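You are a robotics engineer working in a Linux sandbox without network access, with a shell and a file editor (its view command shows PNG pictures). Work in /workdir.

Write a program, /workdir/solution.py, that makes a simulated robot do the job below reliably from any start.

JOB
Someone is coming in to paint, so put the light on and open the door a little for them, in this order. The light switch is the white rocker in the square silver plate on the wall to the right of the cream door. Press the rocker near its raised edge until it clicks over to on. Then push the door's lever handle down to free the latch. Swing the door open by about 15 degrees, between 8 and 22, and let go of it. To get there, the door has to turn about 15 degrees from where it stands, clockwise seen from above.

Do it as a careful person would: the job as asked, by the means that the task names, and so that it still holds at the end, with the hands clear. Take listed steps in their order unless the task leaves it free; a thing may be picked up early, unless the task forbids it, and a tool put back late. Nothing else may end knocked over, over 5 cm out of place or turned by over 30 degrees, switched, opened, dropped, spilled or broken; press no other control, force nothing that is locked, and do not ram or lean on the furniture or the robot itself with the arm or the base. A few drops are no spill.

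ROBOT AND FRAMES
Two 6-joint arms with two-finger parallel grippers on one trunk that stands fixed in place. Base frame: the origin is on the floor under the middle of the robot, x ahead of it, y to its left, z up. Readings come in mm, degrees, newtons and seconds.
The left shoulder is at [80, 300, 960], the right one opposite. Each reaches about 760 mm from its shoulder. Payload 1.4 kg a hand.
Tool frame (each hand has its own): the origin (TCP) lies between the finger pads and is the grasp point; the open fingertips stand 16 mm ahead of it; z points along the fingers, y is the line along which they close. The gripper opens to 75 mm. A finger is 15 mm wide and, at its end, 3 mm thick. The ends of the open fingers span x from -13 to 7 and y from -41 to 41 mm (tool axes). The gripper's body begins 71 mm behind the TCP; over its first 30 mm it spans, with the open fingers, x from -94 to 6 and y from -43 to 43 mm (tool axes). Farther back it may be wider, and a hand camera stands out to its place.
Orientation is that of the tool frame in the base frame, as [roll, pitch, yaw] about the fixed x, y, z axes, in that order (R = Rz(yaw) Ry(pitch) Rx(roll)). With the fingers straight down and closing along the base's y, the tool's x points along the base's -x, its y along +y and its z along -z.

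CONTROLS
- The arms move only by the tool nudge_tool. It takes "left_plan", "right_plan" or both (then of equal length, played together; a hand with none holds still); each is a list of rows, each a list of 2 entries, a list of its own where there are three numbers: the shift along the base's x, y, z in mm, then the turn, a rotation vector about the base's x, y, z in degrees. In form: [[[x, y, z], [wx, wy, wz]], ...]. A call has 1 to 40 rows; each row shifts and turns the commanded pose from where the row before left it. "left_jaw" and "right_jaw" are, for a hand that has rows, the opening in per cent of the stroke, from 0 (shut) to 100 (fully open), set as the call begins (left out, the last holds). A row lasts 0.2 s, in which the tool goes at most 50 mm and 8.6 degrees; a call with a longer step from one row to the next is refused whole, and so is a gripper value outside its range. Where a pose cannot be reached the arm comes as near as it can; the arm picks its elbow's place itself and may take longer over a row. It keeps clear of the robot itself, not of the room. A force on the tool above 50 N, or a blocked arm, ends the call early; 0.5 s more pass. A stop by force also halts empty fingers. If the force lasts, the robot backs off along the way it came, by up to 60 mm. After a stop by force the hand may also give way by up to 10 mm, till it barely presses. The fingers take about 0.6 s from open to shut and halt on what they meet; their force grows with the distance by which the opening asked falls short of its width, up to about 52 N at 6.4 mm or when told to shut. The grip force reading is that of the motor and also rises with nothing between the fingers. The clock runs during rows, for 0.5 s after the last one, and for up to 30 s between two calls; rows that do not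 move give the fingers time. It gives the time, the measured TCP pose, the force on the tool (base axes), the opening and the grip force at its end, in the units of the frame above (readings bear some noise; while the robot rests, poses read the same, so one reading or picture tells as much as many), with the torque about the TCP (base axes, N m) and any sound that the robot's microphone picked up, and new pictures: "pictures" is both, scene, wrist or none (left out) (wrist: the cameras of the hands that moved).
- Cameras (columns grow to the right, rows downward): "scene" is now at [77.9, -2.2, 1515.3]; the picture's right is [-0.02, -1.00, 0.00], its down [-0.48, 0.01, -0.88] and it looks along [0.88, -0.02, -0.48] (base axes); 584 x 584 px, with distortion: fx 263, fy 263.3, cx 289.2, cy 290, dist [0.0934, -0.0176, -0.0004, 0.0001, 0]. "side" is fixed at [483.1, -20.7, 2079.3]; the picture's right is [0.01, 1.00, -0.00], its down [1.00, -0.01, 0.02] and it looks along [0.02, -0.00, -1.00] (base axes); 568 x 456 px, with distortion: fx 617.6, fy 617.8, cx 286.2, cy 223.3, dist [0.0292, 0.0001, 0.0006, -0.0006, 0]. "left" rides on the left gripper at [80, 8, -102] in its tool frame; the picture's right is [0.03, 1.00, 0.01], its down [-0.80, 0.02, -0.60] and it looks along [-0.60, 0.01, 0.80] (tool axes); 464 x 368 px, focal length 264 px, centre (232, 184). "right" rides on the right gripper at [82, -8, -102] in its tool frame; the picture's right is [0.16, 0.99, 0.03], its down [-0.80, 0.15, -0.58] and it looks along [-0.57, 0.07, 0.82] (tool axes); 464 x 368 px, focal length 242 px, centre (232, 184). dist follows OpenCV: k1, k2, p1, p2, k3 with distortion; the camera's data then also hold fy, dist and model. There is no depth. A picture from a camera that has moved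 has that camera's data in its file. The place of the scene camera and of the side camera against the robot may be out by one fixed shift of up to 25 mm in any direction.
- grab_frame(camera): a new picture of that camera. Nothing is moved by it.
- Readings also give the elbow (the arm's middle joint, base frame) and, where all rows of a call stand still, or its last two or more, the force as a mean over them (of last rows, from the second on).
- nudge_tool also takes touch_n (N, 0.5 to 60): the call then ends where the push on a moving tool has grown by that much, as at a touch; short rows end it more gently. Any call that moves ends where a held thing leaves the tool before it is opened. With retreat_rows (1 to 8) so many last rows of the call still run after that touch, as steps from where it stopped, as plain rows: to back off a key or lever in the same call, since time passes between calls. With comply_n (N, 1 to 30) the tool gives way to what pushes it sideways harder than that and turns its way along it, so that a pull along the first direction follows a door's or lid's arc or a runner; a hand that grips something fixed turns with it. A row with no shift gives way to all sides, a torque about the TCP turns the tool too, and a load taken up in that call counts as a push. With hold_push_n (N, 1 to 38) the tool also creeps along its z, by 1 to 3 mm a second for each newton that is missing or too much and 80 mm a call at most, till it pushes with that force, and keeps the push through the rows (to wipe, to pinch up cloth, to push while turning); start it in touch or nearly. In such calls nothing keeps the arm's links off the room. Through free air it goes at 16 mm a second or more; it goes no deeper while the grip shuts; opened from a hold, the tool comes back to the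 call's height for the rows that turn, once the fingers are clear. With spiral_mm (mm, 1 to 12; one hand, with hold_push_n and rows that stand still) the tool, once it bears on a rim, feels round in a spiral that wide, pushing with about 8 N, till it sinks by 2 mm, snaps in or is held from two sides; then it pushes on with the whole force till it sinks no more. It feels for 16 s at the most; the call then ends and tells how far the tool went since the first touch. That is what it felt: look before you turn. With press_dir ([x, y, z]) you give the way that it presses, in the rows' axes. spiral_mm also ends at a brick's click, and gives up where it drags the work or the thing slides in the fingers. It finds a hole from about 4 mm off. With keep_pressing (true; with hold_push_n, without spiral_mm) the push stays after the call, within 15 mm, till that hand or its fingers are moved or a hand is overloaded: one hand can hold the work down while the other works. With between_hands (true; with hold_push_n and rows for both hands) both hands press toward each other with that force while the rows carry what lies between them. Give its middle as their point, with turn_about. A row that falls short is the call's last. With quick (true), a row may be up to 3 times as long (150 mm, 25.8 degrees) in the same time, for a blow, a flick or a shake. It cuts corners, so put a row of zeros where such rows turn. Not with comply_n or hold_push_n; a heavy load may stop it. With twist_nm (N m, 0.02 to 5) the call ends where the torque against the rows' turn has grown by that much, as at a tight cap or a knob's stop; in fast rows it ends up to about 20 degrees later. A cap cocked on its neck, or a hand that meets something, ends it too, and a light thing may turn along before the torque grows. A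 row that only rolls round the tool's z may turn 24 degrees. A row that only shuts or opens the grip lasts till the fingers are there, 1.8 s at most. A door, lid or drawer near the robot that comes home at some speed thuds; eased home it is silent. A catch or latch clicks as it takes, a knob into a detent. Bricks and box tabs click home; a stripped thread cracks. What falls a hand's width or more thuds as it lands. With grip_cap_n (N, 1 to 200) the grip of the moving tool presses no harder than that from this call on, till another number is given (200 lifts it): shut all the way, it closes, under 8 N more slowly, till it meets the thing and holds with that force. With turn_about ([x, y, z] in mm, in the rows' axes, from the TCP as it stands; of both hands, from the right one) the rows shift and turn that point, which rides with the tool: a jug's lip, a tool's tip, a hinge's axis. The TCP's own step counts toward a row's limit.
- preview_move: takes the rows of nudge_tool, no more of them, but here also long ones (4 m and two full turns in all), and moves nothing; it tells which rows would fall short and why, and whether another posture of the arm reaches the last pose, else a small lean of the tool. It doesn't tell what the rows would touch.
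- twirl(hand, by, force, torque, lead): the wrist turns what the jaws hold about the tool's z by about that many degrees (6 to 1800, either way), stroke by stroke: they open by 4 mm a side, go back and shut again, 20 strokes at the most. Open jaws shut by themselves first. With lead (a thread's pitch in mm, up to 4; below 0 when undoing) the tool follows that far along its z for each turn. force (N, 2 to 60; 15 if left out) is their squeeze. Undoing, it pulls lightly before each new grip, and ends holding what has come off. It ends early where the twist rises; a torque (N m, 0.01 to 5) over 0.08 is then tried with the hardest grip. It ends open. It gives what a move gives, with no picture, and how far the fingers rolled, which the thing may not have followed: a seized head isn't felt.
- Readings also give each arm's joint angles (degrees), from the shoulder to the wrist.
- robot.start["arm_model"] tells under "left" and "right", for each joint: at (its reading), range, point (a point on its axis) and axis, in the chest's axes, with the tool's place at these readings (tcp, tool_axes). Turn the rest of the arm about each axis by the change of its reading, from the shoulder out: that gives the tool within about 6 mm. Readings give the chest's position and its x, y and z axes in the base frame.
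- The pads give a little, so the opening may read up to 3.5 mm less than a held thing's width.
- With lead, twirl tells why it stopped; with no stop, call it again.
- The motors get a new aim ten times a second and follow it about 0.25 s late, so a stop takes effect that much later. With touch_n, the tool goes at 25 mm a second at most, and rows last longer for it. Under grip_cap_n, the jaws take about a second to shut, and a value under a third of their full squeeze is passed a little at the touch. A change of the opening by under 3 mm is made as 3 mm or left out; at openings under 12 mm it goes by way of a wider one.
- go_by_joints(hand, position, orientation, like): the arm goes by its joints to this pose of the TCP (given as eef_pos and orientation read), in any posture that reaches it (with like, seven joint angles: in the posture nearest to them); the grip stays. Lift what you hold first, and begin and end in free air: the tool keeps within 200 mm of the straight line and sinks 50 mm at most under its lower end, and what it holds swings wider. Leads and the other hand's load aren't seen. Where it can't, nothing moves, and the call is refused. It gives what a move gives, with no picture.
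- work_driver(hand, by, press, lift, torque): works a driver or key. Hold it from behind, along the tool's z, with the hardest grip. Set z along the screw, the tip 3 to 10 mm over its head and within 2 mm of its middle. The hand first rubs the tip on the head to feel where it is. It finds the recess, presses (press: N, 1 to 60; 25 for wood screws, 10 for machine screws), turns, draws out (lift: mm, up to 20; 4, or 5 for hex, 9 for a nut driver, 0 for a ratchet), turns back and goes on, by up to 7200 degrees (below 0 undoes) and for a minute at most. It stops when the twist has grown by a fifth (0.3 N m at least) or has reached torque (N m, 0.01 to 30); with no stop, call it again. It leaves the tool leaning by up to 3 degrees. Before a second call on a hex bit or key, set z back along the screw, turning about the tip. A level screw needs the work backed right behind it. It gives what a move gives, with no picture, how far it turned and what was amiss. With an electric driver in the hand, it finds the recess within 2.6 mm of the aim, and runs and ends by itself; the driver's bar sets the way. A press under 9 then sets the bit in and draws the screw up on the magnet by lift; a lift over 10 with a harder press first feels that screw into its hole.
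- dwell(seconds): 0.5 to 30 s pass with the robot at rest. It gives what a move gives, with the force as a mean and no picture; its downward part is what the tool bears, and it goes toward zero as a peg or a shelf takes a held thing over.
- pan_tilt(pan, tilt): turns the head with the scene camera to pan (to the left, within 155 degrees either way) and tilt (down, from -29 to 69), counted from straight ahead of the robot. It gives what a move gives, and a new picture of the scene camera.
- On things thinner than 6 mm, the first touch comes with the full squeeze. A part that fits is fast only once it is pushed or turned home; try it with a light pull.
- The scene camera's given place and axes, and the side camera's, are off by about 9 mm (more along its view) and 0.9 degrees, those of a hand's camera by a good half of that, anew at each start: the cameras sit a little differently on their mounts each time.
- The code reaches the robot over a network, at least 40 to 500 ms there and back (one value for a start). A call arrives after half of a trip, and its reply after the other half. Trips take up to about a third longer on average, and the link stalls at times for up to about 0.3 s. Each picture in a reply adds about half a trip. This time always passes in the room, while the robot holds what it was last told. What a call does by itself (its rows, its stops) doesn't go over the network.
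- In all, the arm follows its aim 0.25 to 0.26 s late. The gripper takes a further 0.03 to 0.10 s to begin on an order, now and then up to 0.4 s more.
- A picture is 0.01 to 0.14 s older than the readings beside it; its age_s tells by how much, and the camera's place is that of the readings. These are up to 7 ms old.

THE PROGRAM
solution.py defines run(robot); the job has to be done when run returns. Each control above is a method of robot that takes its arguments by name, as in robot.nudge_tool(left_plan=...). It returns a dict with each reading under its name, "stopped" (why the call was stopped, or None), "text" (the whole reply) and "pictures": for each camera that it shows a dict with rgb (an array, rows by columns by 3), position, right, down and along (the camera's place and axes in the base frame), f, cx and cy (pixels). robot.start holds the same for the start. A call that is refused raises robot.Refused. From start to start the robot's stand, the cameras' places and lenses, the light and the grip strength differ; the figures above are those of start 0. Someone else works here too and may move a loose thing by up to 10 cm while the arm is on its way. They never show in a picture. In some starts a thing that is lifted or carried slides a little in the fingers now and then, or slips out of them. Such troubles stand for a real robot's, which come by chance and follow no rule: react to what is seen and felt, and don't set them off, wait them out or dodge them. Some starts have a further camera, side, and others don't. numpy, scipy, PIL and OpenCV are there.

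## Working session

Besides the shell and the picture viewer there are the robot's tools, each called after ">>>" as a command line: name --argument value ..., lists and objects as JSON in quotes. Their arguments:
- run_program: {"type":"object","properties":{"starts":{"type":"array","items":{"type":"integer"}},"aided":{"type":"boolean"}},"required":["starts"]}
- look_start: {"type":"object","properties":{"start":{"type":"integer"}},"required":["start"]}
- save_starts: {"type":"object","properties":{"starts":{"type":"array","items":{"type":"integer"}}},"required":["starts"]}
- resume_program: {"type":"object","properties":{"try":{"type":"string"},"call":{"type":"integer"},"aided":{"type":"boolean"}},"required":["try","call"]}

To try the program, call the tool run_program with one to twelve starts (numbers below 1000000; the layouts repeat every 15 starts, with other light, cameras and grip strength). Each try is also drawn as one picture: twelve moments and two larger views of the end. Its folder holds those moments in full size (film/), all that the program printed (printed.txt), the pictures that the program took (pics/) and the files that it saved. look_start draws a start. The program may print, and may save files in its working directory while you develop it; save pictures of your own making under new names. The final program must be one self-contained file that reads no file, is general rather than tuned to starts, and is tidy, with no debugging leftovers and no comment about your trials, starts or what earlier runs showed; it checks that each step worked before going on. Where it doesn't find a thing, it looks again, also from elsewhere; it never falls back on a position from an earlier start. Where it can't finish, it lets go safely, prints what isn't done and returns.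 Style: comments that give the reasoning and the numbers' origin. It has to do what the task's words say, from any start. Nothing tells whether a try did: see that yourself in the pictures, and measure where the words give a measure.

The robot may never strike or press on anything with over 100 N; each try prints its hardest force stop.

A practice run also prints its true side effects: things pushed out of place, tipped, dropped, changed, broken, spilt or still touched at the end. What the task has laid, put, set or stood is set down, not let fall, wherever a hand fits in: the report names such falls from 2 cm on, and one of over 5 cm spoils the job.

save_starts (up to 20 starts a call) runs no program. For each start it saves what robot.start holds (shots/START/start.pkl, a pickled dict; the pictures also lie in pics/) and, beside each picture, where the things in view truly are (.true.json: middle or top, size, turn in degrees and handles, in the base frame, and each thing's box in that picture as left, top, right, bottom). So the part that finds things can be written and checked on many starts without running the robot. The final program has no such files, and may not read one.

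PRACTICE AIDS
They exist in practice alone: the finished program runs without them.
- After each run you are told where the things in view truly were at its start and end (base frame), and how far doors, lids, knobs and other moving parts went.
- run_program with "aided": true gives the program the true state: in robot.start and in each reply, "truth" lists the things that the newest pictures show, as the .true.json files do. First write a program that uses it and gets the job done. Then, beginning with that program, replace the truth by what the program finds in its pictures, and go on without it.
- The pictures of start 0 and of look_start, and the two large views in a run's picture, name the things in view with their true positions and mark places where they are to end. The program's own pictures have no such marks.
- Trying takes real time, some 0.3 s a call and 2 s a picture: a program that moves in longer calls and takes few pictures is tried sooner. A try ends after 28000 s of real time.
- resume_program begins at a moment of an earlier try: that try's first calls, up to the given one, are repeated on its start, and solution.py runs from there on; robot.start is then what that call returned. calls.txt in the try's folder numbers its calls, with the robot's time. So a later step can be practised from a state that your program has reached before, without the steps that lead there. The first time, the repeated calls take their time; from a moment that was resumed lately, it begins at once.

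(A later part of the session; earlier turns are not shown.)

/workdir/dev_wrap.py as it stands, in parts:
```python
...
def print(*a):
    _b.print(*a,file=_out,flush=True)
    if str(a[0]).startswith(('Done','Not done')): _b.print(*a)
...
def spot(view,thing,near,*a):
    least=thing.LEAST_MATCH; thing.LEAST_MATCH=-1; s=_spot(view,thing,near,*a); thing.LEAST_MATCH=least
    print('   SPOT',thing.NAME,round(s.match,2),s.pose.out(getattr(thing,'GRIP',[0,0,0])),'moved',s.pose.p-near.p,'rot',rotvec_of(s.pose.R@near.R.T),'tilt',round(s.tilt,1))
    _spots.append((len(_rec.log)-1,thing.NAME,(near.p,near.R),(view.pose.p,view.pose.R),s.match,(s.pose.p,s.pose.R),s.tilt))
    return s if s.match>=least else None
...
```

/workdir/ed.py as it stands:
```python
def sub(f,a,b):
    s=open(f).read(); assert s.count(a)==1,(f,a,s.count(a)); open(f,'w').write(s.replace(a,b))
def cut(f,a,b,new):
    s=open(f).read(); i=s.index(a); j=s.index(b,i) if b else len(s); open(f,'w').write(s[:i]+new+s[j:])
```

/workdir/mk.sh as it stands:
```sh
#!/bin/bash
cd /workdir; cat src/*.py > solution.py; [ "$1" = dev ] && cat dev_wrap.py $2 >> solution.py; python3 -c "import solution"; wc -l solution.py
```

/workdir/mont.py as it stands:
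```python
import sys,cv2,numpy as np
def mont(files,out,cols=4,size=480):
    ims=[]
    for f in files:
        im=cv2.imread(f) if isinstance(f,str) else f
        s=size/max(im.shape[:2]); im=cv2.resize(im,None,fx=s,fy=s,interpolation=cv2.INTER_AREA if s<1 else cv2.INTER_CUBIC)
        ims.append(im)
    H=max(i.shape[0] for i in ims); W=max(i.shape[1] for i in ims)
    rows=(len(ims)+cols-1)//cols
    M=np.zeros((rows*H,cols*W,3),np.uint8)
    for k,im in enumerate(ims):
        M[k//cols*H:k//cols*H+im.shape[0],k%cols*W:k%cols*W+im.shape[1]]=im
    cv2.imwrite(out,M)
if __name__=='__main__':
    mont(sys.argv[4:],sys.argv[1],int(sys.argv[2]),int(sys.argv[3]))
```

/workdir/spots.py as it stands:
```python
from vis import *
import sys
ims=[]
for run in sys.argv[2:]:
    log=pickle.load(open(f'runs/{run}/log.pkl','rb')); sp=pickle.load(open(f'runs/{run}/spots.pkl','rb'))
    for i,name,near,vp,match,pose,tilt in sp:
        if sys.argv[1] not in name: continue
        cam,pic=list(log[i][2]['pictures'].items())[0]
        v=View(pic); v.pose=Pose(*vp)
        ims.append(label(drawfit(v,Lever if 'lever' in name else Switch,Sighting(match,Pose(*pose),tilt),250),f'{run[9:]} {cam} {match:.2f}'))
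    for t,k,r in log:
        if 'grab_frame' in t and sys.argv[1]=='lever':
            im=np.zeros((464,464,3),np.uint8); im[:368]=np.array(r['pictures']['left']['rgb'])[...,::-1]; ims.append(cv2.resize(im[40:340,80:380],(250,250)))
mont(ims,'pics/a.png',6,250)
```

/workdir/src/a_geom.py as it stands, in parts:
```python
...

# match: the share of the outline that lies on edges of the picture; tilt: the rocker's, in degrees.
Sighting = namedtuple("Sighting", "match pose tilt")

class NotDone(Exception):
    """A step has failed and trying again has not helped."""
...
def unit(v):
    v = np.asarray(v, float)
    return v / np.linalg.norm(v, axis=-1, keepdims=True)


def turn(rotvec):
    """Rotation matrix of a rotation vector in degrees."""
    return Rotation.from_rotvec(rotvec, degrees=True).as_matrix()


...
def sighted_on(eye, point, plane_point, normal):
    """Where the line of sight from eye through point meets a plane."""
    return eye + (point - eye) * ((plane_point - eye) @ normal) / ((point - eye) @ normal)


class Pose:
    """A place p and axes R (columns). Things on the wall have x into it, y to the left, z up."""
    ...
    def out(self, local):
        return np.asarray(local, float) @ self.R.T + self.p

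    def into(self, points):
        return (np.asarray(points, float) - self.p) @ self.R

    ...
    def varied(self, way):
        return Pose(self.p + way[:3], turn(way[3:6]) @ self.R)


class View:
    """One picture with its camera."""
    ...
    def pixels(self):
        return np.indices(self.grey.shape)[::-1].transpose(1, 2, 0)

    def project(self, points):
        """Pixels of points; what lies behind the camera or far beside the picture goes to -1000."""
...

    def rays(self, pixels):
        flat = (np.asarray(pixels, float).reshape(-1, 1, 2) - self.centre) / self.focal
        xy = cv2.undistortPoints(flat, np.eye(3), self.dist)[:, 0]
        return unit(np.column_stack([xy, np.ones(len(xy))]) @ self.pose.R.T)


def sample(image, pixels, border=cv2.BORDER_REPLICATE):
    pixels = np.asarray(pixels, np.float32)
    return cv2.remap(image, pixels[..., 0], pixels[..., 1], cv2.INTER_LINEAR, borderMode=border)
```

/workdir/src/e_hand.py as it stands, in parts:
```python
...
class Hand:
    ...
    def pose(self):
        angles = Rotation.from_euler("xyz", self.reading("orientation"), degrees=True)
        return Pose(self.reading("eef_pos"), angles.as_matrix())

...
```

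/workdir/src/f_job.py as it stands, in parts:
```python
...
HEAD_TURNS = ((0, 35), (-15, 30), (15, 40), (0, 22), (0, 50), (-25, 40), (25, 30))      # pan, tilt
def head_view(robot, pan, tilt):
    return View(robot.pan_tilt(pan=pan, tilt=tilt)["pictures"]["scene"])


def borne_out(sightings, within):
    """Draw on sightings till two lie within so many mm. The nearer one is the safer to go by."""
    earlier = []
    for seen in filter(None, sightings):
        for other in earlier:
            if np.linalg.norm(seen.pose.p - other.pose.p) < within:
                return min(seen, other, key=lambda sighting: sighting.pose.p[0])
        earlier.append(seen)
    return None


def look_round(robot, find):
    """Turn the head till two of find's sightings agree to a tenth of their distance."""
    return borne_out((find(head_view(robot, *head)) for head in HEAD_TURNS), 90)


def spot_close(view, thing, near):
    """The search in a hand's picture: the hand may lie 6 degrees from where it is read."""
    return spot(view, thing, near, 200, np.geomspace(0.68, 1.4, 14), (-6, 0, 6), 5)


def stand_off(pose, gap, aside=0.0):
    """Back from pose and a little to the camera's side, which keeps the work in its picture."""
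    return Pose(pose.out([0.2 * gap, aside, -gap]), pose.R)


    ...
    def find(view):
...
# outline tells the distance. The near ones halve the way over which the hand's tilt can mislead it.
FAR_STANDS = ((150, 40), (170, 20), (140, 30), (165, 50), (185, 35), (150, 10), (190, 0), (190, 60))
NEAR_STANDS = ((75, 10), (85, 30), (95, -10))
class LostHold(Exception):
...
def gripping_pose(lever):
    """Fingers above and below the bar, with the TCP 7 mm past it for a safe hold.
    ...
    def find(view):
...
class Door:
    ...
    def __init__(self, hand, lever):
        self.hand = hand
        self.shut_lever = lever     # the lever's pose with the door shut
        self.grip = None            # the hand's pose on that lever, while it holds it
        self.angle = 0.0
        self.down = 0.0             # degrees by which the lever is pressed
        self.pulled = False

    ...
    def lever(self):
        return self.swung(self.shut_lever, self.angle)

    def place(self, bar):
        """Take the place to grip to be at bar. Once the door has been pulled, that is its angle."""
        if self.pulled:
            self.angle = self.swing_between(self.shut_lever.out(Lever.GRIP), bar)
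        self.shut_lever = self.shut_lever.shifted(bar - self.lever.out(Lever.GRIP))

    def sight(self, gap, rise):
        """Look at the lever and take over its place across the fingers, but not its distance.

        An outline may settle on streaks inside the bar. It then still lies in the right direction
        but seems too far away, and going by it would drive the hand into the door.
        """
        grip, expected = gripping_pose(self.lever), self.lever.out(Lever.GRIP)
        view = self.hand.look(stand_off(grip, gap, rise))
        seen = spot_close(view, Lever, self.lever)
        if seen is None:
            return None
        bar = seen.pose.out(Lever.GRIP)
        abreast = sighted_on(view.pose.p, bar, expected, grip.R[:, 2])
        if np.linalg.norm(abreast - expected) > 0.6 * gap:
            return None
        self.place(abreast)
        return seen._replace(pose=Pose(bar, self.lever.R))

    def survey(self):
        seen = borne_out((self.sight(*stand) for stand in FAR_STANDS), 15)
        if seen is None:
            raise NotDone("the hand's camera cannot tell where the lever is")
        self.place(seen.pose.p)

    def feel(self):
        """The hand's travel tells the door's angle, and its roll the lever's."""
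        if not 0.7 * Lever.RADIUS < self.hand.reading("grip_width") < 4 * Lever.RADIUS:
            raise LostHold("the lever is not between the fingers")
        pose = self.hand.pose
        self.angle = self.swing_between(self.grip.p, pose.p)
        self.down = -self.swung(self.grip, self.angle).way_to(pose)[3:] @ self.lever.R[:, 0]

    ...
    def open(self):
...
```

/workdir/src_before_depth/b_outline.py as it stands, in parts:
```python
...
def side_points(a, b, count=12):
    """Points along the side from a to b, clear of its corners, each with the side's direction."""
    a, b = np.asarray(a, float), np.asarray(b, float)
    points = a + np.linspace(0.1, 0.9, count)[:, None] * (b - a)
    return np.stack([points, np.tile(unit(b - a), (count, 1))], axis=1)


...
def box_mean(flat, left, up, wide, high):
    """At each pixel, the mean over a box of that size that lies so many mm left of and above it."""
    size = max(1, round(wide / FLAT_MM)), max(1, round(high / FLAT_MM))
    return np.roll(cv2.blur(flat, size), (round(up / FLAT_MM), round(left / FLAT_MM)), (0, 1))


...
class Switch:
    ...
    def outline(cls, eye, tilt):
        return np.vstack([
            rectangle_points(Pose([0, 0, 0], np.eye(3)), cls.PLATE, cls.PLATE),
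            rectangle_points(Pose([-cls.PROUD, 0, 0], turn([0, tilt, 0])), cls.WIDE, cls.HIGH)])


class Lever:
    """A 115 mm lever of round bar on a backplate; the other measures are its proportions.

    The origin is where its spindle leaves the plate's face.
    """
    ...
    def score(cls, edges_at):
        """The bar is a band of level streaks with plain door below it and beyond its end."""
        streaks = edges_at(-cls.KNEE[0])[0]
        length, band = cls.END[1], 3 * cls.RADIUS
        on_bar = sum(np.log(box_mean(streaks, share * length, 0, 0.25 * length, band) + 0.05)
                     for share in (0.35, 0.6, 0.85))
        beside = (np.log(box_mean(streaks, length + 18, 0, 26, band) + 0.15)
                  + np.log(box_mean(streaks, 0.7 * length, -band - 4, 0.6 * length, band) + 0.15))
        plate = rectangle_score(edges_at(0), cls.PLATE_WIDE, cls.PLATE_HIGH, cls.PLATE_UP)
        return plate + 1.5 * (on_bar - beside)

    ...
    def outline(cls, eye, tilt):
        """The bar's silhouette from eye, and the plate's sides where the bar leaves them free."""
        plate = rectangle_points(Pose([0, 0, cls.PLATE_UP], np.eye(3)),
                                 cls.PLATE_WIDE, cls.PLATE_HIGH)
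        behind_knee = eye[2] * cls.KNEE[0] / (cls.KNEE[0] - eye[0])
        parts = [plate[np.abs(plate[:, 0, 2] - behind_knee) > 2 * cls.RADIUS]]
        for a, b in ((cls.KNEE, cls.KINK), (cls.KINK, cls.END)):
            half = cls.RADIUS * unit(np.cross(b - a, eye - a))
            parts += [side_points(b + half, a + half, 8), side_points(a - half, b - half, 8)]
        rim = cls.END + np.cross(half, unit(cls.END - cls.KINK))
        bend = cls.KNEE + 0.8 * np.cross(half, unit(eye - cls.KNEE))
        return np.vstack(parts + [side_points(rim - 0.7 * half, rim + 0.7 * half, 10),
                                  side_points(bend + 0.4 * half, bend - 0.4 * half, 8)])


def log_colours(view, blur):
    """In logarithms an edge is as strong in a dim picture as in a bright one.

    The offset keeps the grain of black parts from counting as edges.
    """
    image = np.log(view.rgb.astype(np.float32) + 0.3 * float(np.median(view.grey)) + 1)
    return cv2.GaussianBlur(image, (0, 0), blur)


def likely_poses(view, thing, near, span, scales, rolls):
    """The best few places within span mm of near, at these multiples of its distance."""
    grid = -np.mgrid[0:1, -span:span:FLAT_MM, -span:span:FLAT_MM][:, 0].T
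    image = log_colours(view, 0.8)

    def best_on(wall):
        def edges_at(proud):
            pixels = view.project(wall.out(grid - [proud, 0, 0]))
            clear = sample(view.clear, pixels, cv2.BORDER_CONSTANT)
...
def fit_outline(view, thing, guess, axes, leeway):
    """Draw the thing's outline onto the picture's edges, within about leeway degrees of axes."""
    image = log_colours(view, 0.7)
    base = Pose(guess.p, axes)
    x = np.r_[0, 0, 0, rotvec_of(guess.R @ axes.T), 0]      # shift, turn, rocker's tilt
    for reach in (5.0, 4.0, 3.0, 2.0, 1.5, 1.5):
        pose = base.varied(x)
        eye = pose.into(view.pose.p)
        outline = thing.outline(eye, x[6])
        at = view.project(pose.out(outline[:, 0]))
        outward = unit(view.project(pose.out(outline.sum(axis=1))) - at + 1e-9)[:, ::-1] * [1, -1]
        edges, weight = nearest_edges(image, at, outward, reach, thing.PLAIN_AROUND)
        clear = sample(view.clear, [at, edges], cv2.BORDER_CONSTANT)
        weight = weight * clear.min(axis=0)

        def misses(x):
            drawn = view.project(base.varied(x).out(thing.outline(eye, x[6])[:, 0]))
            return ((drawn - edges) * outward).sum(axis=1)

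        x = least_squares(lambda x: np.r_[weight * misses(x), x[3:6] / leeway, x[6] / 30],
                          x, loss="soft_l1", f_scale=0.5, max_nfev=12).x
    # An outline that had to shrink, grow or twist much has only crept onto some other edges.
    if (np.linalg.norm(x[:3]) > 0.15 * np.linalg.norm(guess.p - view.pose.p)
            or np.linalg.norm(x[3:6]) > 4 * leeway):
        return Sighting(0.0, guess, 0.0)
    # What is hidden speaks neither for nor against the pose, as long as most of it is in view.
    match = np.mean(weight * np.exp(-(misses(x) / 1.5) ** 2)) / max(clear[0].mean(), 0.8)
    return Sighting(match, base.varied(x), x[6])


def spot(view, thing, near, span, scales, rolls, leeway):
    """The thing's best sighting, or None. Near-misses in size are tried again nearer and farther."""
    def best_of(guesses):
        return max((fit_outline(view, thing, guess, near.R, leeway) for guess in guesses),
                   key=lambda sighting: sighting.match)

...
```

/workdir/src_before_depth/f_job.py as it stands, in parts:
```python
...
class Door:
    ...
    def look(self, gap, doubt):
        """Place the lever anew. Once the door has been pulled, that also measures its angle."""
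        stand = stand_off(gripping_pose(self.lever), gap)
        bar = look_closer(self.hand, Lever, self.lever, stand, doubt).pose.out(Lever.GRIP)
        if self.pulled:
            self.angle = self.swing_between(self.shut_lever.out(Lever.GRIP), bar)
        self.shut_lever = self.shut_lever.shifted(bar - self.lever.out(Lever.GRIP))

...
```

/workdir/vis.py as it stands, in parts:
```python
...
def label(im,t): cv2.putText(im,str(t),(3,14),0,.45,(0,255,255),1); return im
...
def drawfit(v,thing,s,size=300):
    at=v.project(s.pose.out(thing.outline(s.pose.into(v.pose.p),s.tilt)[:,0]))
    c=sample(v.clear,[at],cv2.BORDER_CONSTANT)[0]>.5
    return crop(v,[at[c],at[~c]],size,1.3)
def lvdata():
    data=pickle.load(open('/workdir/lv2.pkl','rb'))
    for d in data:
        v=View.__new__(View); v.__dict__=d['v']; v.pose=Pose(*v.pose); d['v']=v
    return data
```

View /workdir/pics/a.png

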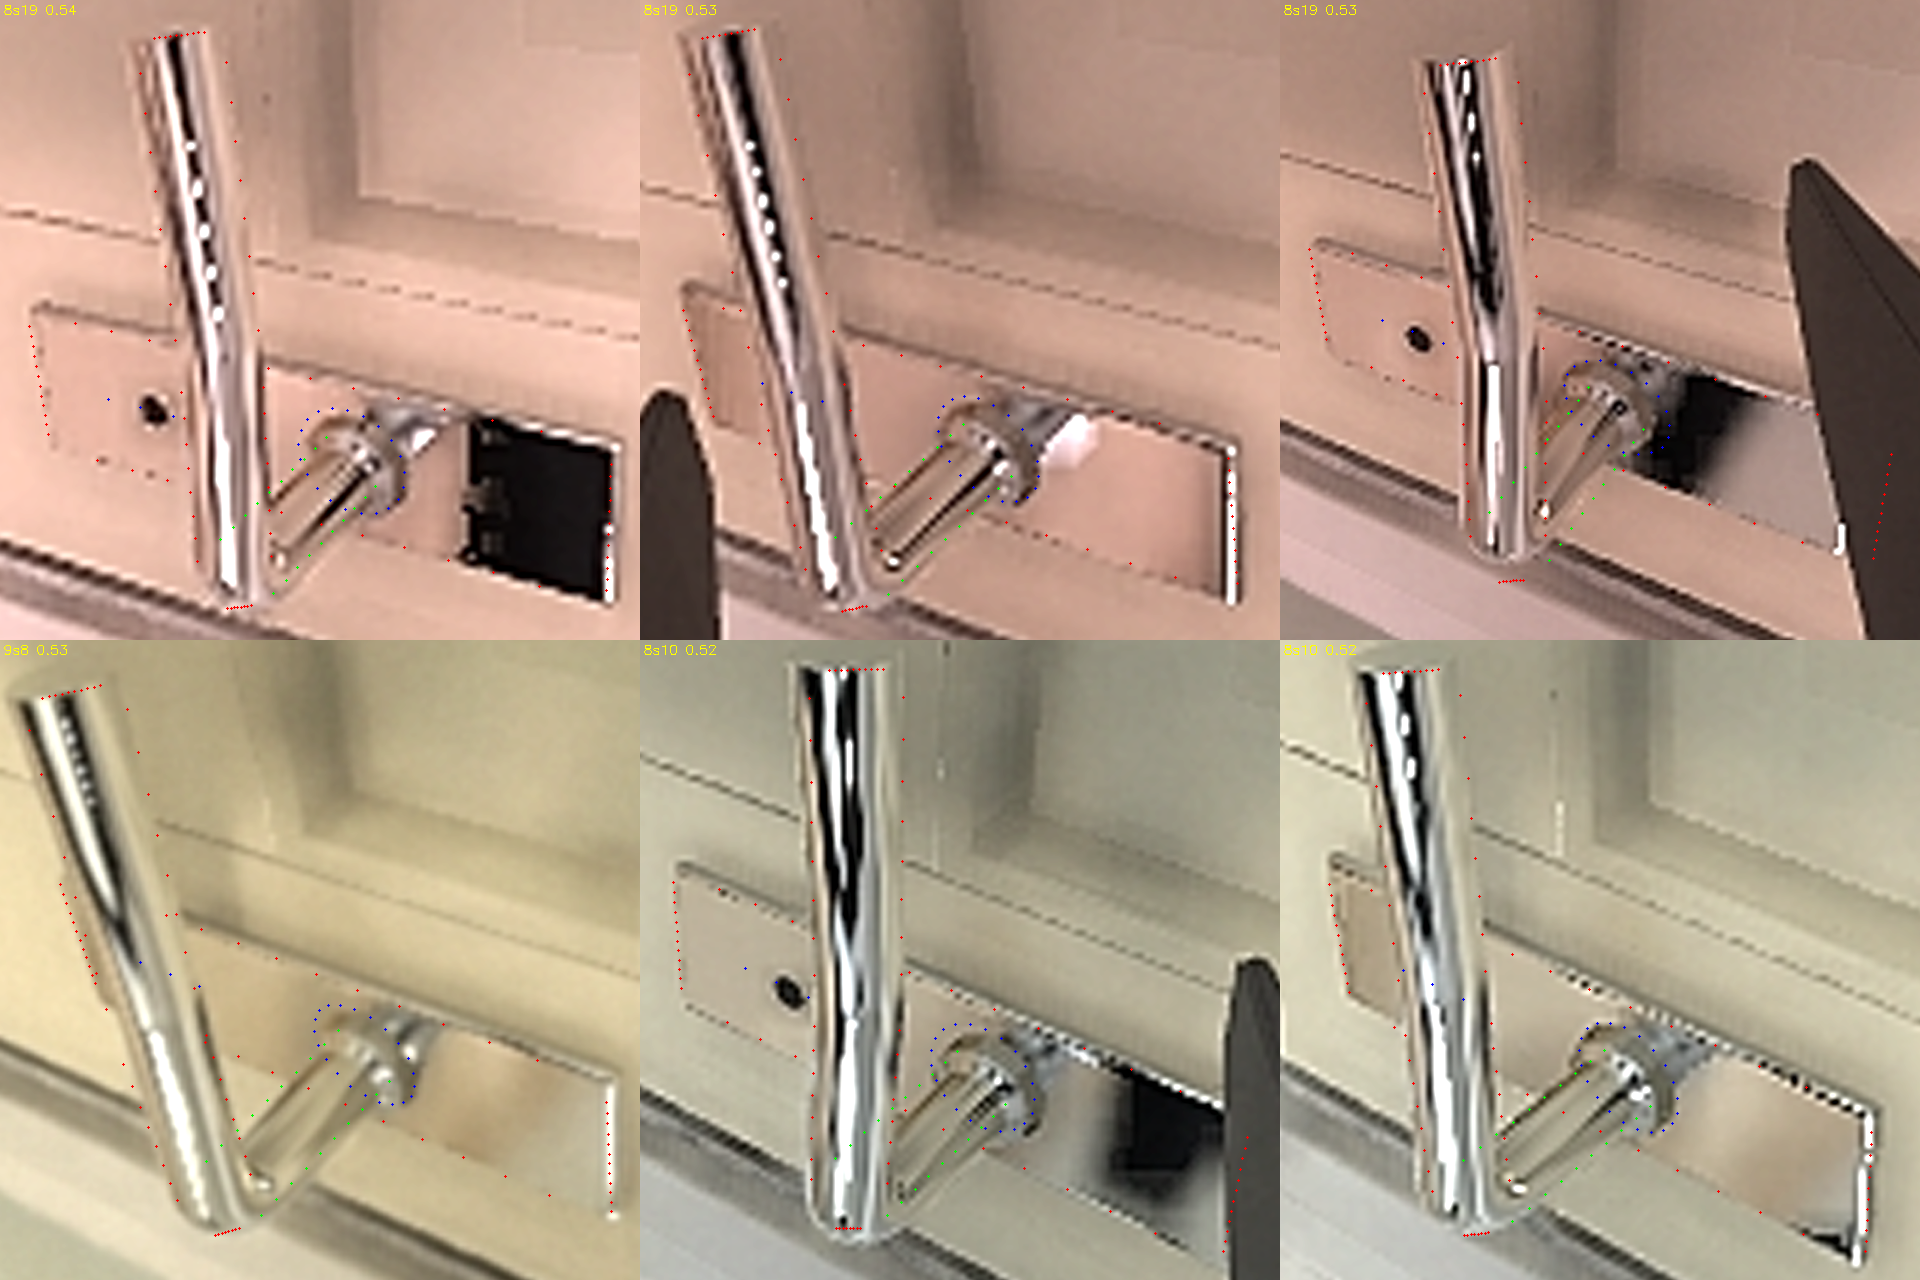

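```bash
cd /workdir && cat > t14.py <<'E'
from vis import *
import sys
from multiprocessing import Pool
cv2.setNumThreads(1)
data=lvdata(); Lever.LEAST_MATCH=0
if len(sys.argv)>1: exec(open(sys.argv[1]).read())
def geo(d):
    R=d['W']@turn([0,125,0])@turn([0,0,90]); T=Pose(d['piv'],d['W']).out(Lever.GRIP); return R,T,(T-d['tcp'])@R[:,2]
data=[d for d in data if geo(d)[2]>25]
def f(k):
    d=data[k]; R,T,g=geo(d); e=d['v'].pose.p
    rng=np.random.default_rng(k)
    s=spot(d['v'],Lever,Pose(d['piv']+rng.uniform(-25,25,3),d['W']),200,np.geomspace(.68,1.4,14),[-6,0,6],5)
    b=s.pose.out(Lever.GRIP); q=e+(b-e)*((T-e)@R[:,2])/((b-e)@R[:,2])
    return d['name'],round(g),np.r_[((q-T)@R)[:2],(b-T)@R[:,2]],s.match,drawfit(d['v'],Lever,s,250)
with Pool(2) as p: res=p.map(f,range(len(data)))
st=lambda n:n.split('s')[1]
med={st(r[0]):np.median([x[2] for x in res if st(x[0])==st(r[0])],axis=0) for r in res}
last=None; errs=[]
for n,g,o,m,im in res:
    if n!=last: print(); print(n,med[st(n)].round(),end=' '); last=n
    e=o-med[st(n)]; errs.append(e[2]); print(f'| g{g} {e[2]:.0f} m{m*100:.0f}',end='')
errs=np.array(errs); print('\nn',len(errs),'rms',np.sqrt(np.mean(errs**2)).round(1),'>10',(abs(errs)>10).sum(),'>20',(abs(errs)>20).sum(),'>40',(abs(errs)>40).sum())
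mont([label(res[k][4],f'{res[k][0]} g{res[k][1]} e{errs[k]:.0f} m{res[k][3]:.2f}') for k in np.argsort(-abs(errs))[:18]],'pics/a.png',6,250)
E
time python3 t14.py | tail -1
python3 - <<'E'
from ed import *
f='/workdir/src/b_outline.py'
sub(f,'''        beside = (np.log(box_mean(streaks, length + 18, 0, 26, band) + 0.15)
''','''        beside = (np.log(box_mean(streaks, length + 18, 0, 26, band) + 0.15)
                  + np.log(box_mean(streaks, -23, 0, 26, band) + 0.15)
''')
sub(f,'''def log_colours(view, blur):''','''def log_colours(view, blur):''')
sub(f,'''                                  side_points(bend + 0.4 * half, bend - 0.4 * half, 8)])
''','''                                  side_points(bend + 0.4 * half, bend - 0.4 * half, 8)])

    @classmethod
    def credit(cls, view, image, pose):
        """0 to 1: a round mirror has streaks along it, on the neck too, and they end with it."""
        eye = pose.into(view.pose.p)

        def streaks(origin, toward, first, last):
            along = unit(toward - origin)
            across = cls.RADIUS * unit(np.cross(along, eye - origin))
            band = (origin + np.linspace(first, last, 12)[:, None, None] * along
                    + np.linspace(-1.2, 1.2, 25)[:, None] * across)
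            slopes = np.diff(sample(image, view.project(pose.out(band))), axis=1)
            return np.abs(np.median(slopes, axis=0)).mean()

        ends = [(streaks(cls.END, cls.KINK, 2, 17), streaks(cls.END, cls.KINK, -3, -18)),
                (streaks(cls.KNEE, cls.KINK, 0, 15), streaks(cls.KNEE, cls.KINK, -8, -23))]
        neck = streaks(cls.KNEE, np.zeros(3), 15, 40)
        return np.prod([on ** 2 / (on ** 2 + off ** 2 + 1e-9) for on, off in ends + [(neck, 0.015)]])
''')
sub(f,'''turn([0, tilt, 0])), cls.WIDE, cls.HIGH)])
''','''turn([0, tilt, 0])), cls.WIDE, cls.HIGH)])

    @classmethod
    def credit(cls, view, image, pose):
        """Two nested rectangles need no further proof."""
        return 1.0
''')
sub(f,"    return Sighting(match, base.varied(x), x[6])","    return Sighting(match * thing.credit(view, image, base.varied(x)), base.varied(x), x[6])")
E
time python3 t14.py
```

```text
n 153 rms 27.1 >10 53 >20 29 >40 16

5s1 [-2. -2.  9.] | g164 8 m44| g92 -1 m46| g62 -4 m33| g156 33 m45| g56 -5 m43| g58 -5 m47| g112 7 m51| g83 -9 m30| g63 10 m39| g119 6 m48| g80 -11 m46| g66 4 m44
5s5 [ 1. -9. 12.] | g157 -7 m35| g107 -7 m47| g62 -5 m33| g147 28 m40| g51 6 m40| g44 5 m36| g133 10 m41| g34 4 m35| g35 -2 m28| g145 13 m39| g48 13 m20| g26 2 m14
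5s6 [  7. -14.  21.] | g166 13 m49| g64 0 m34| g45 -17 m38| g161 12 m51| g61 1 m37| g58 -20 m38
6s5 [ 1. -9. 12.] | g157 -3 m37| g86 1 m38| g54 -2 m40| g89 -4 m40| g144 2 m34| g83 14 m36| g40 -3 m36| g79 -0 m41
7s0 [  4. -24.  31.] | g142 4 m46| g63 -3 m44| g34 3 m39| g52 -2 m57
7s1 [-2. -2.  9.] | g185 10 m37| g76 -9 m30| g39 1 m27| g76 -1 m44
7s5 [ 1. -9. 12.] | g188 -12 m42| g97 -2 m41| g53 -2 m38| g82 0 m46
7s6 [  7. -14.  21.] | g148 4 m34| g68 -9 m26| g79 -2 m32| g48 2 m30| g68 -1 m38
7s8 [-4.  1.  5.] | g120 1 m32| g27 42 m17
7s9 [-0. -6. 10.] | g149 -7 m41| g87 4 m38| g34 -0 m29| g151 -3 m38| g89 6 m35| g48 -3 m38| g59 -7 m47
8s10 [-8.  2.  9.] | g165 -8 m41| g134 -5 m43| g125 0 m18| g114 3 m34| g78 1 m39
8s11 [-12.  15.  -5.] | g166 -2 m36| g134 14 m35| g127 0 m2| g115 -11 m30| g77 0 m26
8s12 [ -1. -15.  20.] | g166 2 m35| g134 -0 m35| g127 0 m27| g110 -2 m29| g78 8 m22
8s13 [-6.  3.  4.] | g164 -0 m36| g136 0 m34| g125 -10 m27| g115 5 m31| g79 0 m40
8s14 [-2. -3. 13.] | g163 2 m33| g134 0 m28| g129 -7 m36| g114 7 m28| g76 -4 m33
8s16 [ 1. -6. 14.] | g166 4 m39| g134 3 m35| g129 -4 m36| g110 -5 m35| g79 0 m27
8s19 [-4. -6. 15.] | g166 1 m49| g137 0 m48| g129 -19 m46| g114 1 m45| g80 -21 m34
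8s2 [-6.  3.  4.] | g164 21 m25| g135 -4 m31| g129 0 m20| g114 12 m26| g79 -3 m34
8s3 [-5. -5. 12.] | g165 -3 m19| g134 -1 m30| g126 17 m26| g114 0 m30| g76 0 m30
8s4 [-4. -7. 10.] | g165 3 m36| g135 0 m37| g127 -3 m40| g114 6 m39| g78 -12 m25
8s7 [-3. -4. 12.] | g167 3 m42| g132 2 m31| g129 -3 m38| g111 0 m35| g79 -14 m32
8s8 [-4.  1.  5.] | g163 -6 m36| g133 -2 m35| g128 91 m3| g111 1 m31| g78 -5 m33
9s0 [  4. -24.  31.] | g135 -15 m39| g148 4 m40| g129 5 m49| g34 2 m39| g99 -9 m55| g122 -3 m53
9s12 [ -1. -15.  20.] | g159 -10 m39| g172 5 m30| g150 -3 m39| g57 1 m26| g135 -2 m41| g158 5 m49
9s8 [-4.  1.  5.] | g108 -8 m40| g121 -7 m27| g100 4 m28| g26 -11 m24| g99 19 m23| g121 -9 m29| g90 -4 m22| g46 87 m10| g32 0 m8| g63 -20 m25| g59 36 m26| g72 69 m29
9s9 [-0. -6. 10.] | g140 -2 m36| g160 1 m43| g64 0 m37| g135 7 m50| g158 9 m49
n 153 rms 14.8 >10 29 >20 10 >40 4
real	2m1.886s
user	3m49.619s
sys	0m2.950s

real	2m12.238s
user	4m13.174s
sys	0m3.742s
```

View /workdir/pics/a.png

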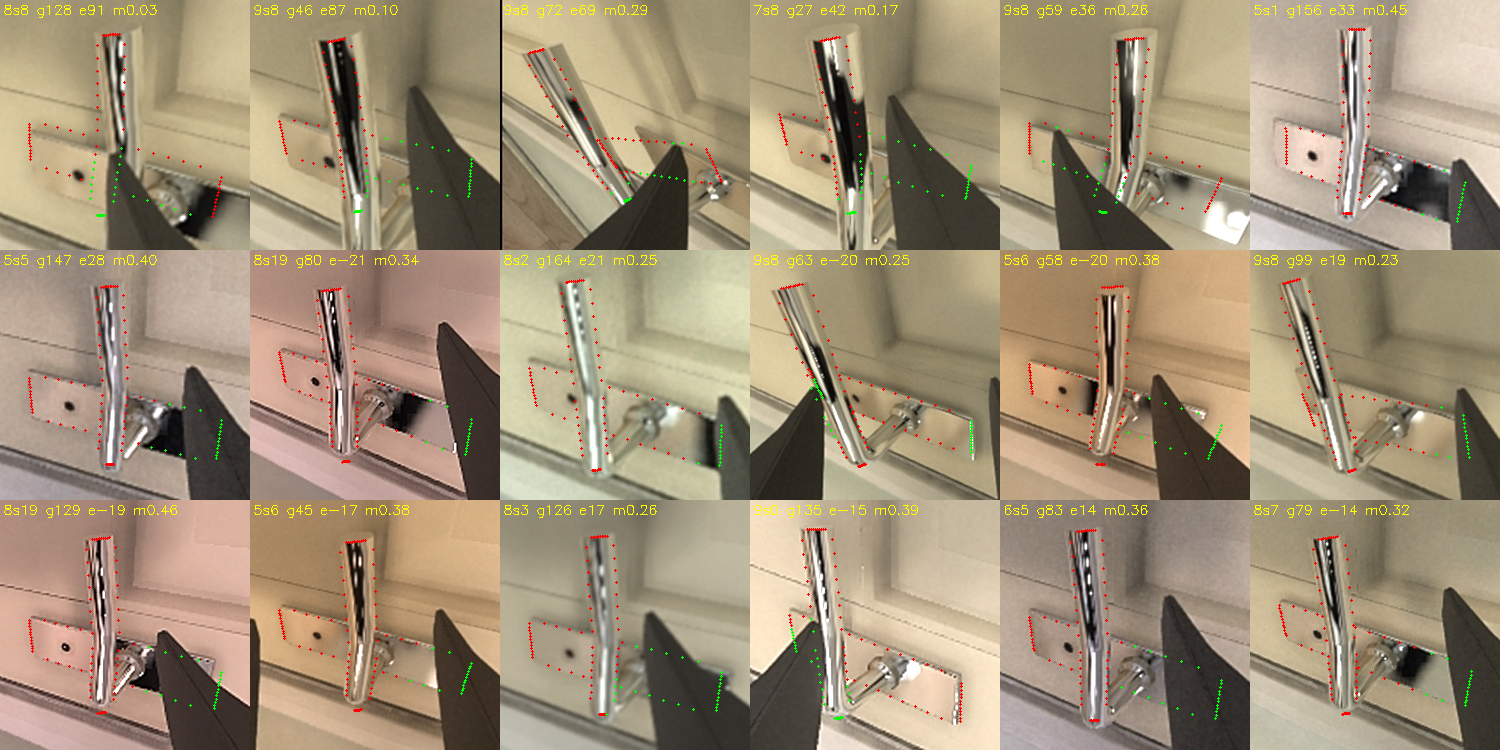

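```bash
cd /workdir && python3 - <<'E'
from ed import *
f='/workdir/src/b_outline.py'
sub(f,'''            slopes = np.diff(sample(image, view.project(pose.out(band))), axis=1)
            return np.abs(np.median(slopes, axis=0)).mean()

''','''            slopes = np.diff(sample(image, view.project(pose.out(band))), axis=1)
            return np.abs(np.median(slopes, axis=0)).mean()

        landmarks = view.project(pose.out([[cls.END, cls.KNEE, cls.KNEE / 2]]))
        if not sample(view.clear, landmarks, cv2.BORDER_CONSTANT).all():
            return 0.0
''')
E
cat > v1.py <<'E'
_o=Lever.outline
def _n(eye,tilt):
    half=Lever.RADIUS*unit(np.cross(Lever.KNEE,eye)); a,b=Lever.KNEE*.2,Lever.KNEE*.85
    return np.vstack([_o(eye,tilt),side_points(b+half,a+half,6),side_points(a-half,b-half,6)])
Lever.outline=staticmethod(_n)
E
python3 t14.py v1.py | tail -3;  python3 t14.py | tail -3
cat > t15.py <<'E'
from vis import *
import os
from multiprocessing import Pool
cv2.setNumThreads(1); Lever.LEAST_MATCH=0
jobs=[]
for run in sorted(glob.glob('runs/00[89]_start*')):
    log=pickle.load(open(f'{run}/log.pkl','rb')); sp=pickle.load(open(f'{run}/spots.pkl','rb'))
    L=[x for x in log[0][2]['truth'] if x['name']=='door lever'][0]
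    for i,name,near,vp,match,pose,tilt in sp:
        if 'lever' in name and 'scene' in log[i][2]['pictures']: jobs.append((run[7:],log[i][2]['pictures']['scene'],near,np.array(L['pivot'])))
def f(k):
    n,pic,near,piv=jobs[k]; v=View(pic); near=Pose(*near)
    s=spot(v,Lever,near,400,np.geomspace(.88,1.14,7),(0,),2)
    ex=near.out(Lever.KINK); b=sighted_on(v.pose.p,s.pose.out(Lever.KINK),ex,near.R[:,0])
    im=drawfit(v,Lever,s,190)
    c=v.project(s.pose.out([-25,40,0])); m=(np.linalg.norm(v.pixels()-c,axis=2)<50).astype(np.uint8)
    v.rgb=cv2.inpaint(v.rgb,m,5,cv2.INPAINT_TELEA); s2=spot(v,Lever,near,400,np.geomspace(.88,1.14,7),(0,),2)
    return label(im,f'{n} {s.match:.2f}'),(n,round(s.match,2),(near.p+b-ex-piv).round(),'false',round(s2.match,2))
with Pool(2) as p: res=p.map(f,range(len(jobs)))
for r in res: print(*r[1])
mont([r[0] for r in res],'pics/b.png',8,190)
E
python3 t15.py
```

```text
9s8 [-3.  1.  4.] | g108 -7 m41| g121 -7 m27| g100 13 m30| g26 18 m9| g99 19 m24| g121 -8 m30| g90 -2 m22| g46 68 m0| g32 53 m0| g63 -9 m32| g59 -11 m0| g72 55 m0
9s9 [ 0. -6.  6.] | g140 -8 m38| g160 5 m44| g64 4 m37| g135 10 m51| g158 13 m47
n 153 rms 20.9 >10 35 >20 17 >40 10
9s8 [-3.  1.  5.] | g108 -9 m40| g121 -8 m27| g100 3 m28| g26 11 m9| g99 18 m23| g121 -9 m29| g90 -5 m22| g46 36 m0| g32 54 m11| g63 -21 m25| g59 -11 m0| g72 59 m0
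9s9 [-0. -6. 10.] | g140 -2 m36| g160 1 m43| g64 0 m37| g135 7 m50| g158 9 m49
n 153 rms 19.9 >10 39 >20 16 >40 9
8_start10 0.28 [  5. -16.  -2.] false 0.1
8_start10 0.25 [  5. -12.   2.] false 0.0
8_start11 0.31 [ 5. -7.  1.] false 0.01
8_start11 0.17 [ 5. -4. -3.] false 0.0
8_start12 0.14 [-13. -19.   9.] false 0.0
8_start12 0.05 [-13. -17.   6.] false 0.0
8_start13 0.4 [-22.  12.  -8.] false 0.1
8_start13 0.17 [-22.  16.  -8.] false 0.0
8_start14 0.04 [-1. 14. -3.] false 0.06
8_start14 0.09 [-1. 14.  2.] false 0.0
8_start16 0.27 [-21. -21.  30.] false 0.0
8_start16 0.12 [-21. -26.  31.] false 0.0
8_start19 0.17 [-16.  24.  22.] false 0.08
8_start19 0.15 [-17.  20.  22.] false 0.12
8_start2 0.2 [15. 20. -7.] false 0.0
8_start2 0.23 [15. 23. -7.] false 0.0
8_start3 0.1 [-4.  4. -6.] false 0.0
8_start3 0.06 [-4.  7. -7.] false 0.0
8_start4 0.31 [-12. -19.  14.] false 0.06
8_start4 0.33 [-12. -19.  13.] false 0.0
8_start7 0.39 [-9. -6.  5.] false 0.05
8_start7 0.14 [-9. -2.  7.] false 0.0
8_start8 0.21 [ 27.   1. -25.] false 0.01
8_start8 0.1 [ 27.   1. -26.] false 0.0
9_start0 0.29 [12.  2. -0.] false 0.0
9_start0 0.3 [12.  6.  1.] false 0.0
9_start12 0.24 [-13. -16.  11.] false 0.0
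9_start12 0.12 [-13. -18.   6.] false 0.0
9_start8 0.26 [ 27.   1. -25.] false 0.01
9_start8 0.08 [ 27.   5. -27.] false 0.0
9_start9 0.2 [ 2. -6. -2.] false 0.02
9_start9 0.16 [ 2. -6.  4.] false 0.0
```

View /workdir/pics/b.png

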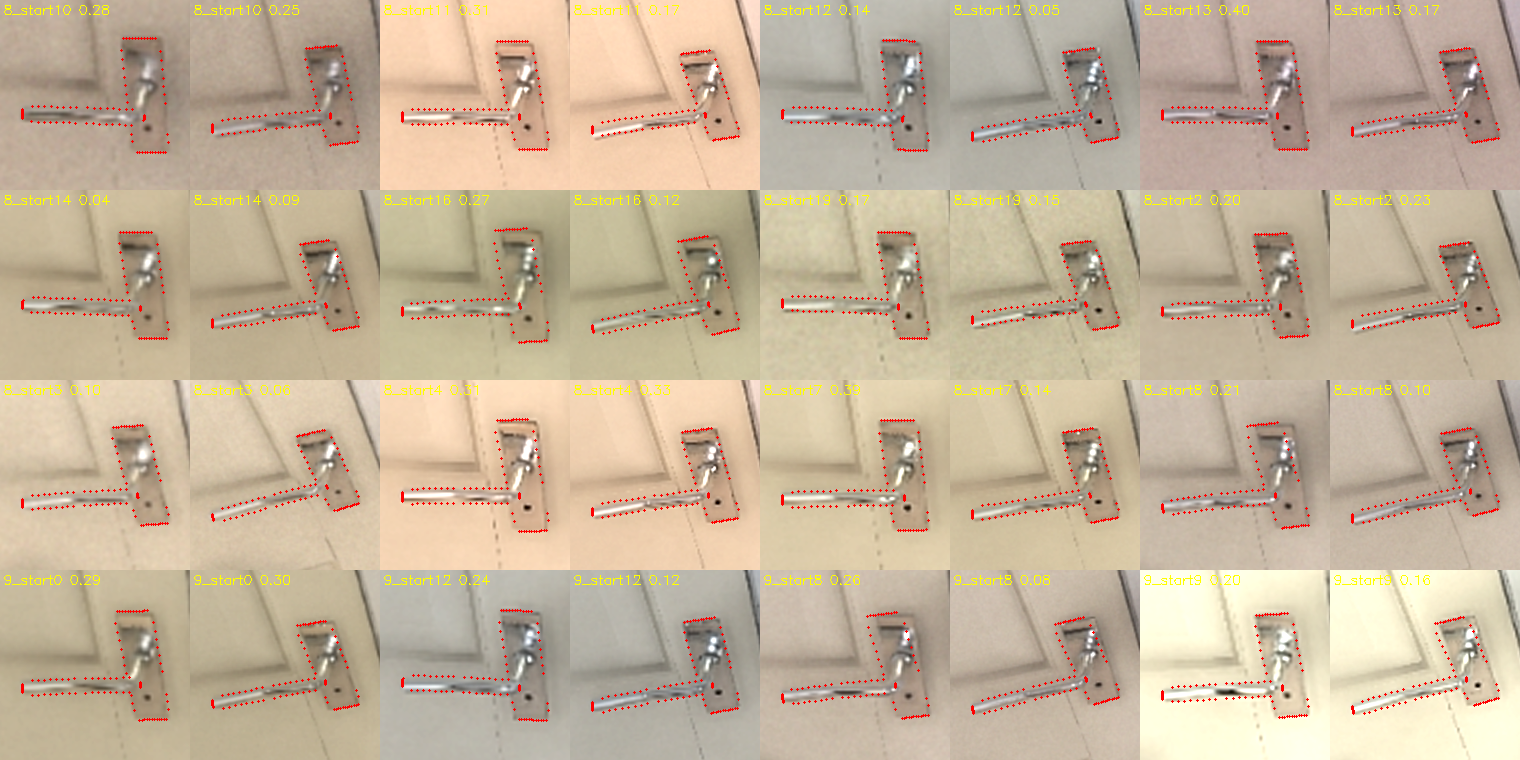

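```bash
cd /workdir && python3 - <<'E'
from ed import *
f='/workdir/src/b_outline.py'
sub(f,"    return Sighting(match * thing.credit(view, image, base.varied(x)), base.varied(x), x[6])","    return Sighting(match, thing.credit(view, image, base.varied(x)), base.varied(x), x[6])")
sub(f,"Sighting(0.0, guess, 0.0)","Sighting(0.0, 0.0, guess, 0.0)")
sub(f,"key=lambda sighting: sighting.match)","key=lambda sighting: sighting.match * sighting.credit)")
sub('src/a_geom.py','''# match: the share of the outline that lies on edges of the picture; tilt: the rocker's, in degrees.
Sighting = namedtuple("Sighting", "match pose tilt")''','''# match: the share of the outline that lies on edges of the picture; credit: how well what lies
# within it bears that out; tilt: the rocker's, in degrees.
Sighting = namedtuple("Sighting", "match credit pose tilt")''')
sub('spots.py','Sighting(match,','Sighting(match,1,')
sub('t14.py',"s.match,drawfit","(s.match,s.credit),drawfit")
sub('t14.py',"errs.append(e[2]); print(f'| g{g} {e[2]:.0f} m{m*100:.0f}',end='')","errs.append(e[2] if m[0]>.33 and m[1]>.45 else np.nan); print(f'| g{g} {e[2]:.0f} m{m[0]*100:.0f} c{m[1]*100:.0f}',end='')")
sub('t14.py',"errs=np.array(errs); print(","errs=np.array(errs); print('\\nrejected',np.isnan(errs).sum()); errs=np.nan_to_num(errs); print(")
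sub('t14.py',"m{res[k][3]:.2f}","c{res[k][3][1]:.2f}")
sub('dev_wrap.py',"round(s.match,2),s.pose","round(s.match,2),round(s.credit,2),s.pose")
E
python3 t14.py v1.py | tail -3;  python3 t14.py
```

```text
rejected 22

n 153 rms 11.2 >10 22 >20 7 >40 3

5s1 [-2. -2. 11.] | g164 6 m51 c85| g92 -3 m53 c88| g62 -6 m47 c70| g156 31 m51 c88| g56 2 m40 c71| g58 -7 m54 c87| g112 5 m55 c91| g83 -11 m41 c74| g63 6 m33 c0| g119 4 m54 c89| g80 -13 m50 c92| g66 2 m48 c92
5s5 [ 1. -9. 10.] | g157 -5 m47 c74| g107 -4 m52 c90| g62 -3 m51 c65| g147 30 m46 c86| g51 -0 m26 c0| g44 47 m38 c40| g133 83 m48 c46| g34 -6 m26 c0| g35 2 m23 c0| g145 84 m43 c90| g48 -3 m26 c0| g26 -3 m28 c0
5s6 [  7. -14.  21.] | g166 13 m56 c87| g64 0 m47 c72| g45 -17 m52 c72| g161 12 m57 c89| g61 1 m43 c87| g58 -20 m48 c79
6s5 [ 1. -9. 10.] | g157 -0 m54 c68| g86 3 m53 c73| g54 0 m54 c74| g89 -2 m53 c75| g144 5 m55 c62| g83 16 m54 c67| g40 -1 m50 c71| g79 2 m52 c79
7s0 [  5. -24.  31.] | g142 4 m54 c84| g63 -3 m62 c71| g34 3 m52 c76| g52 -2 m62 c91
7s1 [-2. -2. 11.] | g185 7 m51 c73| g76 -11 m49 c62| g39 -2 m44 c61| g76 -3 m51 c85
7s5 [ 1. -9. 10.] | g188 -10 m49 c84| g97 -0 m56 c72| g53 0 m53 c73| g82 2 m53 c86
7s6 [  7. -14.  21.] | g148 4 m50 c67| g68 -9 m43 c59| g79 -2 m52 c61| g48 2 m53 c56| g68 -1 m49 c77
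7s8 [-3.  1.  5.] | g120 0 m49 c66| g27 124 m34 c17
7s9 [-0. -6. 10.] | g149 -7 m53 c77| g87 4 m50 c77| g34 -0 m41 c70| g151 -3 m52 c74| g89 6 m46 c77| g48 -3 m51 c76| g59 -7 m54 c87
8s10 [-6.  2.  5.] | g165 -3 m53 c78| g134 0 m52 c82| g125 -12 m35 c0| g114 7 m52 c65| g78 6 m57 c67
8s11 [-11.  15.  -7.] | g166 0 m50 c71| g134 16 m48 c74| g127 -14 m29 c0| g115 -9 m45 c66| g77 21 m42 c37
8s12 [ -1. -15.  21.] | g166 1 m49 c71| g134 -1 m50 c70| g127 19 m45 c47| g110 -3 m46 c63| g78 7 m43 c52
8s13 [-6.  2.  4.] | g164 -0 m51 c71| g136 0 m48 c71| g125 -20 m21 c0| g115 5 m46 c68| g79 0 m53 c75
8s14 [-2. -3. 13.] | g163 2 m47 c71| g134 0 m44 c65| g129 -41 m28 c0| g114 7 m42 c67| g76 -4 m49 c67
8s16 [ 1. -6. 14.] | g166 4 m49 c80| g134 3 m47 c76| g129 -4 m46 c78| g110 -5 m53 c67| g79 0 m49 c55
8s19 [-4. -6. 15.] | g166 1 m54 c91| g137 0 m53 c90| g129 -19 m51 c90| g114 1 m54 c83| g80 -21 m53 c65
8s2 [-6.  3.  1.] | g164 23 m49 c51| g135 -1 m48 c64| g129 -8 m32 c0| g114 15 m50 c52| g79 0 m48 c71
8s3 [-5. -5. 10.] | g165 -1 m43 c45| g134 0 m46 c65| g126 -1 m38 c0| g114 2 m48 c63| g76 1 m49 c61
8s4 [-4. -7. 10.] | g165 3 m44 c80| g135 0 m46 c81| g127 -3 m45 c89| g114 6 m51 c76| g78 -12 m45 c54
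8s7 [-3. -4. 12.] | g167 3 m53 c80| g132 2 m44 c70| g129 -3 m47 c80| g111 0 m52 c68| g79 -14 m49 c66
8s8 [-3.  1.  5.] | g163 -7 m50 c72| g133 -3 m49 c72| g128 83 m31 c0| g111 -0 m50 c62| g78 49 m41 c24
9s0 [  5. -24.  31.] | g135 -11 m34 c0| g148 4 m55 c72| g129 5 m57 c86| g34 2 m51 c76| g99 -9 m59 c95| g122 -3 m56 c95
9s12 [ -1. -15.  21.] | g159 -10 m50 c78| g172 5 m52 c58| g150 -4 m53 c73| g57 0 m50 c51| g135 -3 m57 c72| g158 4 m56 c88
9s8 [-3.  1.  5.] | g108 -9 m52 c77| g121 -8 m43 c62| g100 3 m46 c61| g26 11 m40 c21| g99 18 m40 c56| g121 -9 m42 c70| g90 -5 m35 c62| g46 36 m26 c0| g32 54 m25 c45| g63 -21 m44 c57| g59 -11 m28 c0| g72 59 m21 c0
9s9 [-0. -6. 10.] | g140 -2 m49 c74| g160 1 m55 c78| g64 0 m51 c74| g135 7 m58 c86| g158 9 m61 c80
rejected 24

n 153 rms 12.2 >10 24 >20 7 >40 2
```

```bash
cd /workdir && python3 - <<'E'
from ed import *
f='/workdir/src/b_outline.py'
sub(f,'''        landmarks = view.project(pose.out([[cls.END, cls.KNEE, cls.KNEE / 2]]))
        if not sample(view.clear, landmarks, cv2.BORDER_CONSTANT).all():
            return 0.0
''','')
sub('src/a_geom.py','''    def rays(self, pixels):''','''    def shows(self, points):
        return sample(self.clear, [self.project(points)], cv2.BORDER_CONSTANT).all()

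    def rays(self, pixels):''')
sub('t14.py',"(s.match,s.credit)","(s.match,s.credit*d['v'].shows(s.pose.out([Lever.END,Lever.KNEE])))")
f='src/f_job.py'
cut(f,'    def sight(self, gap, rise):','    def feel(self):','''    def sight(self, gap, rise):
        """Look at the lever. Returns how many looks agree on its distance, 0 if it is not seen.

        Every look gives its direction well, but an outline that is a little too small seems
        centimetres too far away. So its distance is the median of all looks.
        """
        grip = gripping_pose(self.lever)
        view = self.hand.look(stand_off(grip, gap, rise))
        seen = spot_close(view, Lever, self.lever)
        if not (seen and seen.credit > 0.4 and view.shows(seen.pose.out([Lever.KNEE, Lever.END]))):
            return 0
        bar, ahead = seen.pose.out(Lever.GRIP), grip.R[:, 2]
        if np.linalg.norm(bar - grip.p) > 0.8 * gap:
            return 0
        self.places.append(bar)
        depths = np.array(self.places) @ ahead
        self.place(sighted_on(view.pose.p, bar, np.median(depths) * ahead, ahead))
        return max(1, np.sum(np.abs(depths - np.median(depths)) < 10))

    def survey(self):
        """Look from stand after stand till three places agree, the expected one counting as one."""
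        self.places = [self.lever.out(Lever.GRIP)]
        if not any(self.sight(*stand) >= 3 for stand in FAR_STANDS):
            raise NotDone("the hand's camera cannot tell where the lever is")

''')
sub(f,'''        self.angle = 0.0
''','''        self.places = []            # where the bar was seen since it was last touched
        self.angle = 0.0
''')
cut(f,'def borne_out','def spot_close','''def look_round(robot, find):
    """Turn the head till two of find's sightings agree. The nearer one is the safer to go by."""
    earlier = []
    for seen in filter(None, (find(head_view(robot, *head)) for head in HEAD_TURNS)):
        for other in earlier:
            if np.linalg.norm(seen.pose.p - other.pose.p) < 90:     # a tenth of the distance
                return min(seen, other, key=lambda sighting: sighting.pose.p[0])
        earlier.append(seen)
    return None


''')
sub(f,"FAR_STANDS = ((150, 40), (170, 20), (140, 30), (165, 50), (185, 35), (150, 10), (190, 0), (190, 60))","FAR_STANDS = ((190, 40), (160, 30), (135, 30), (150, 45), (170, 10), (125, 20), (190, 70), (190, -10),\n              (145, 15), (115, 30))")
E
python3 t14.py | tail -3; ./mk.sh dev
```

```text
rejected 22

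n 153 rms 7.5 >10 20 >20 5 >40 0
894 solution.py
```

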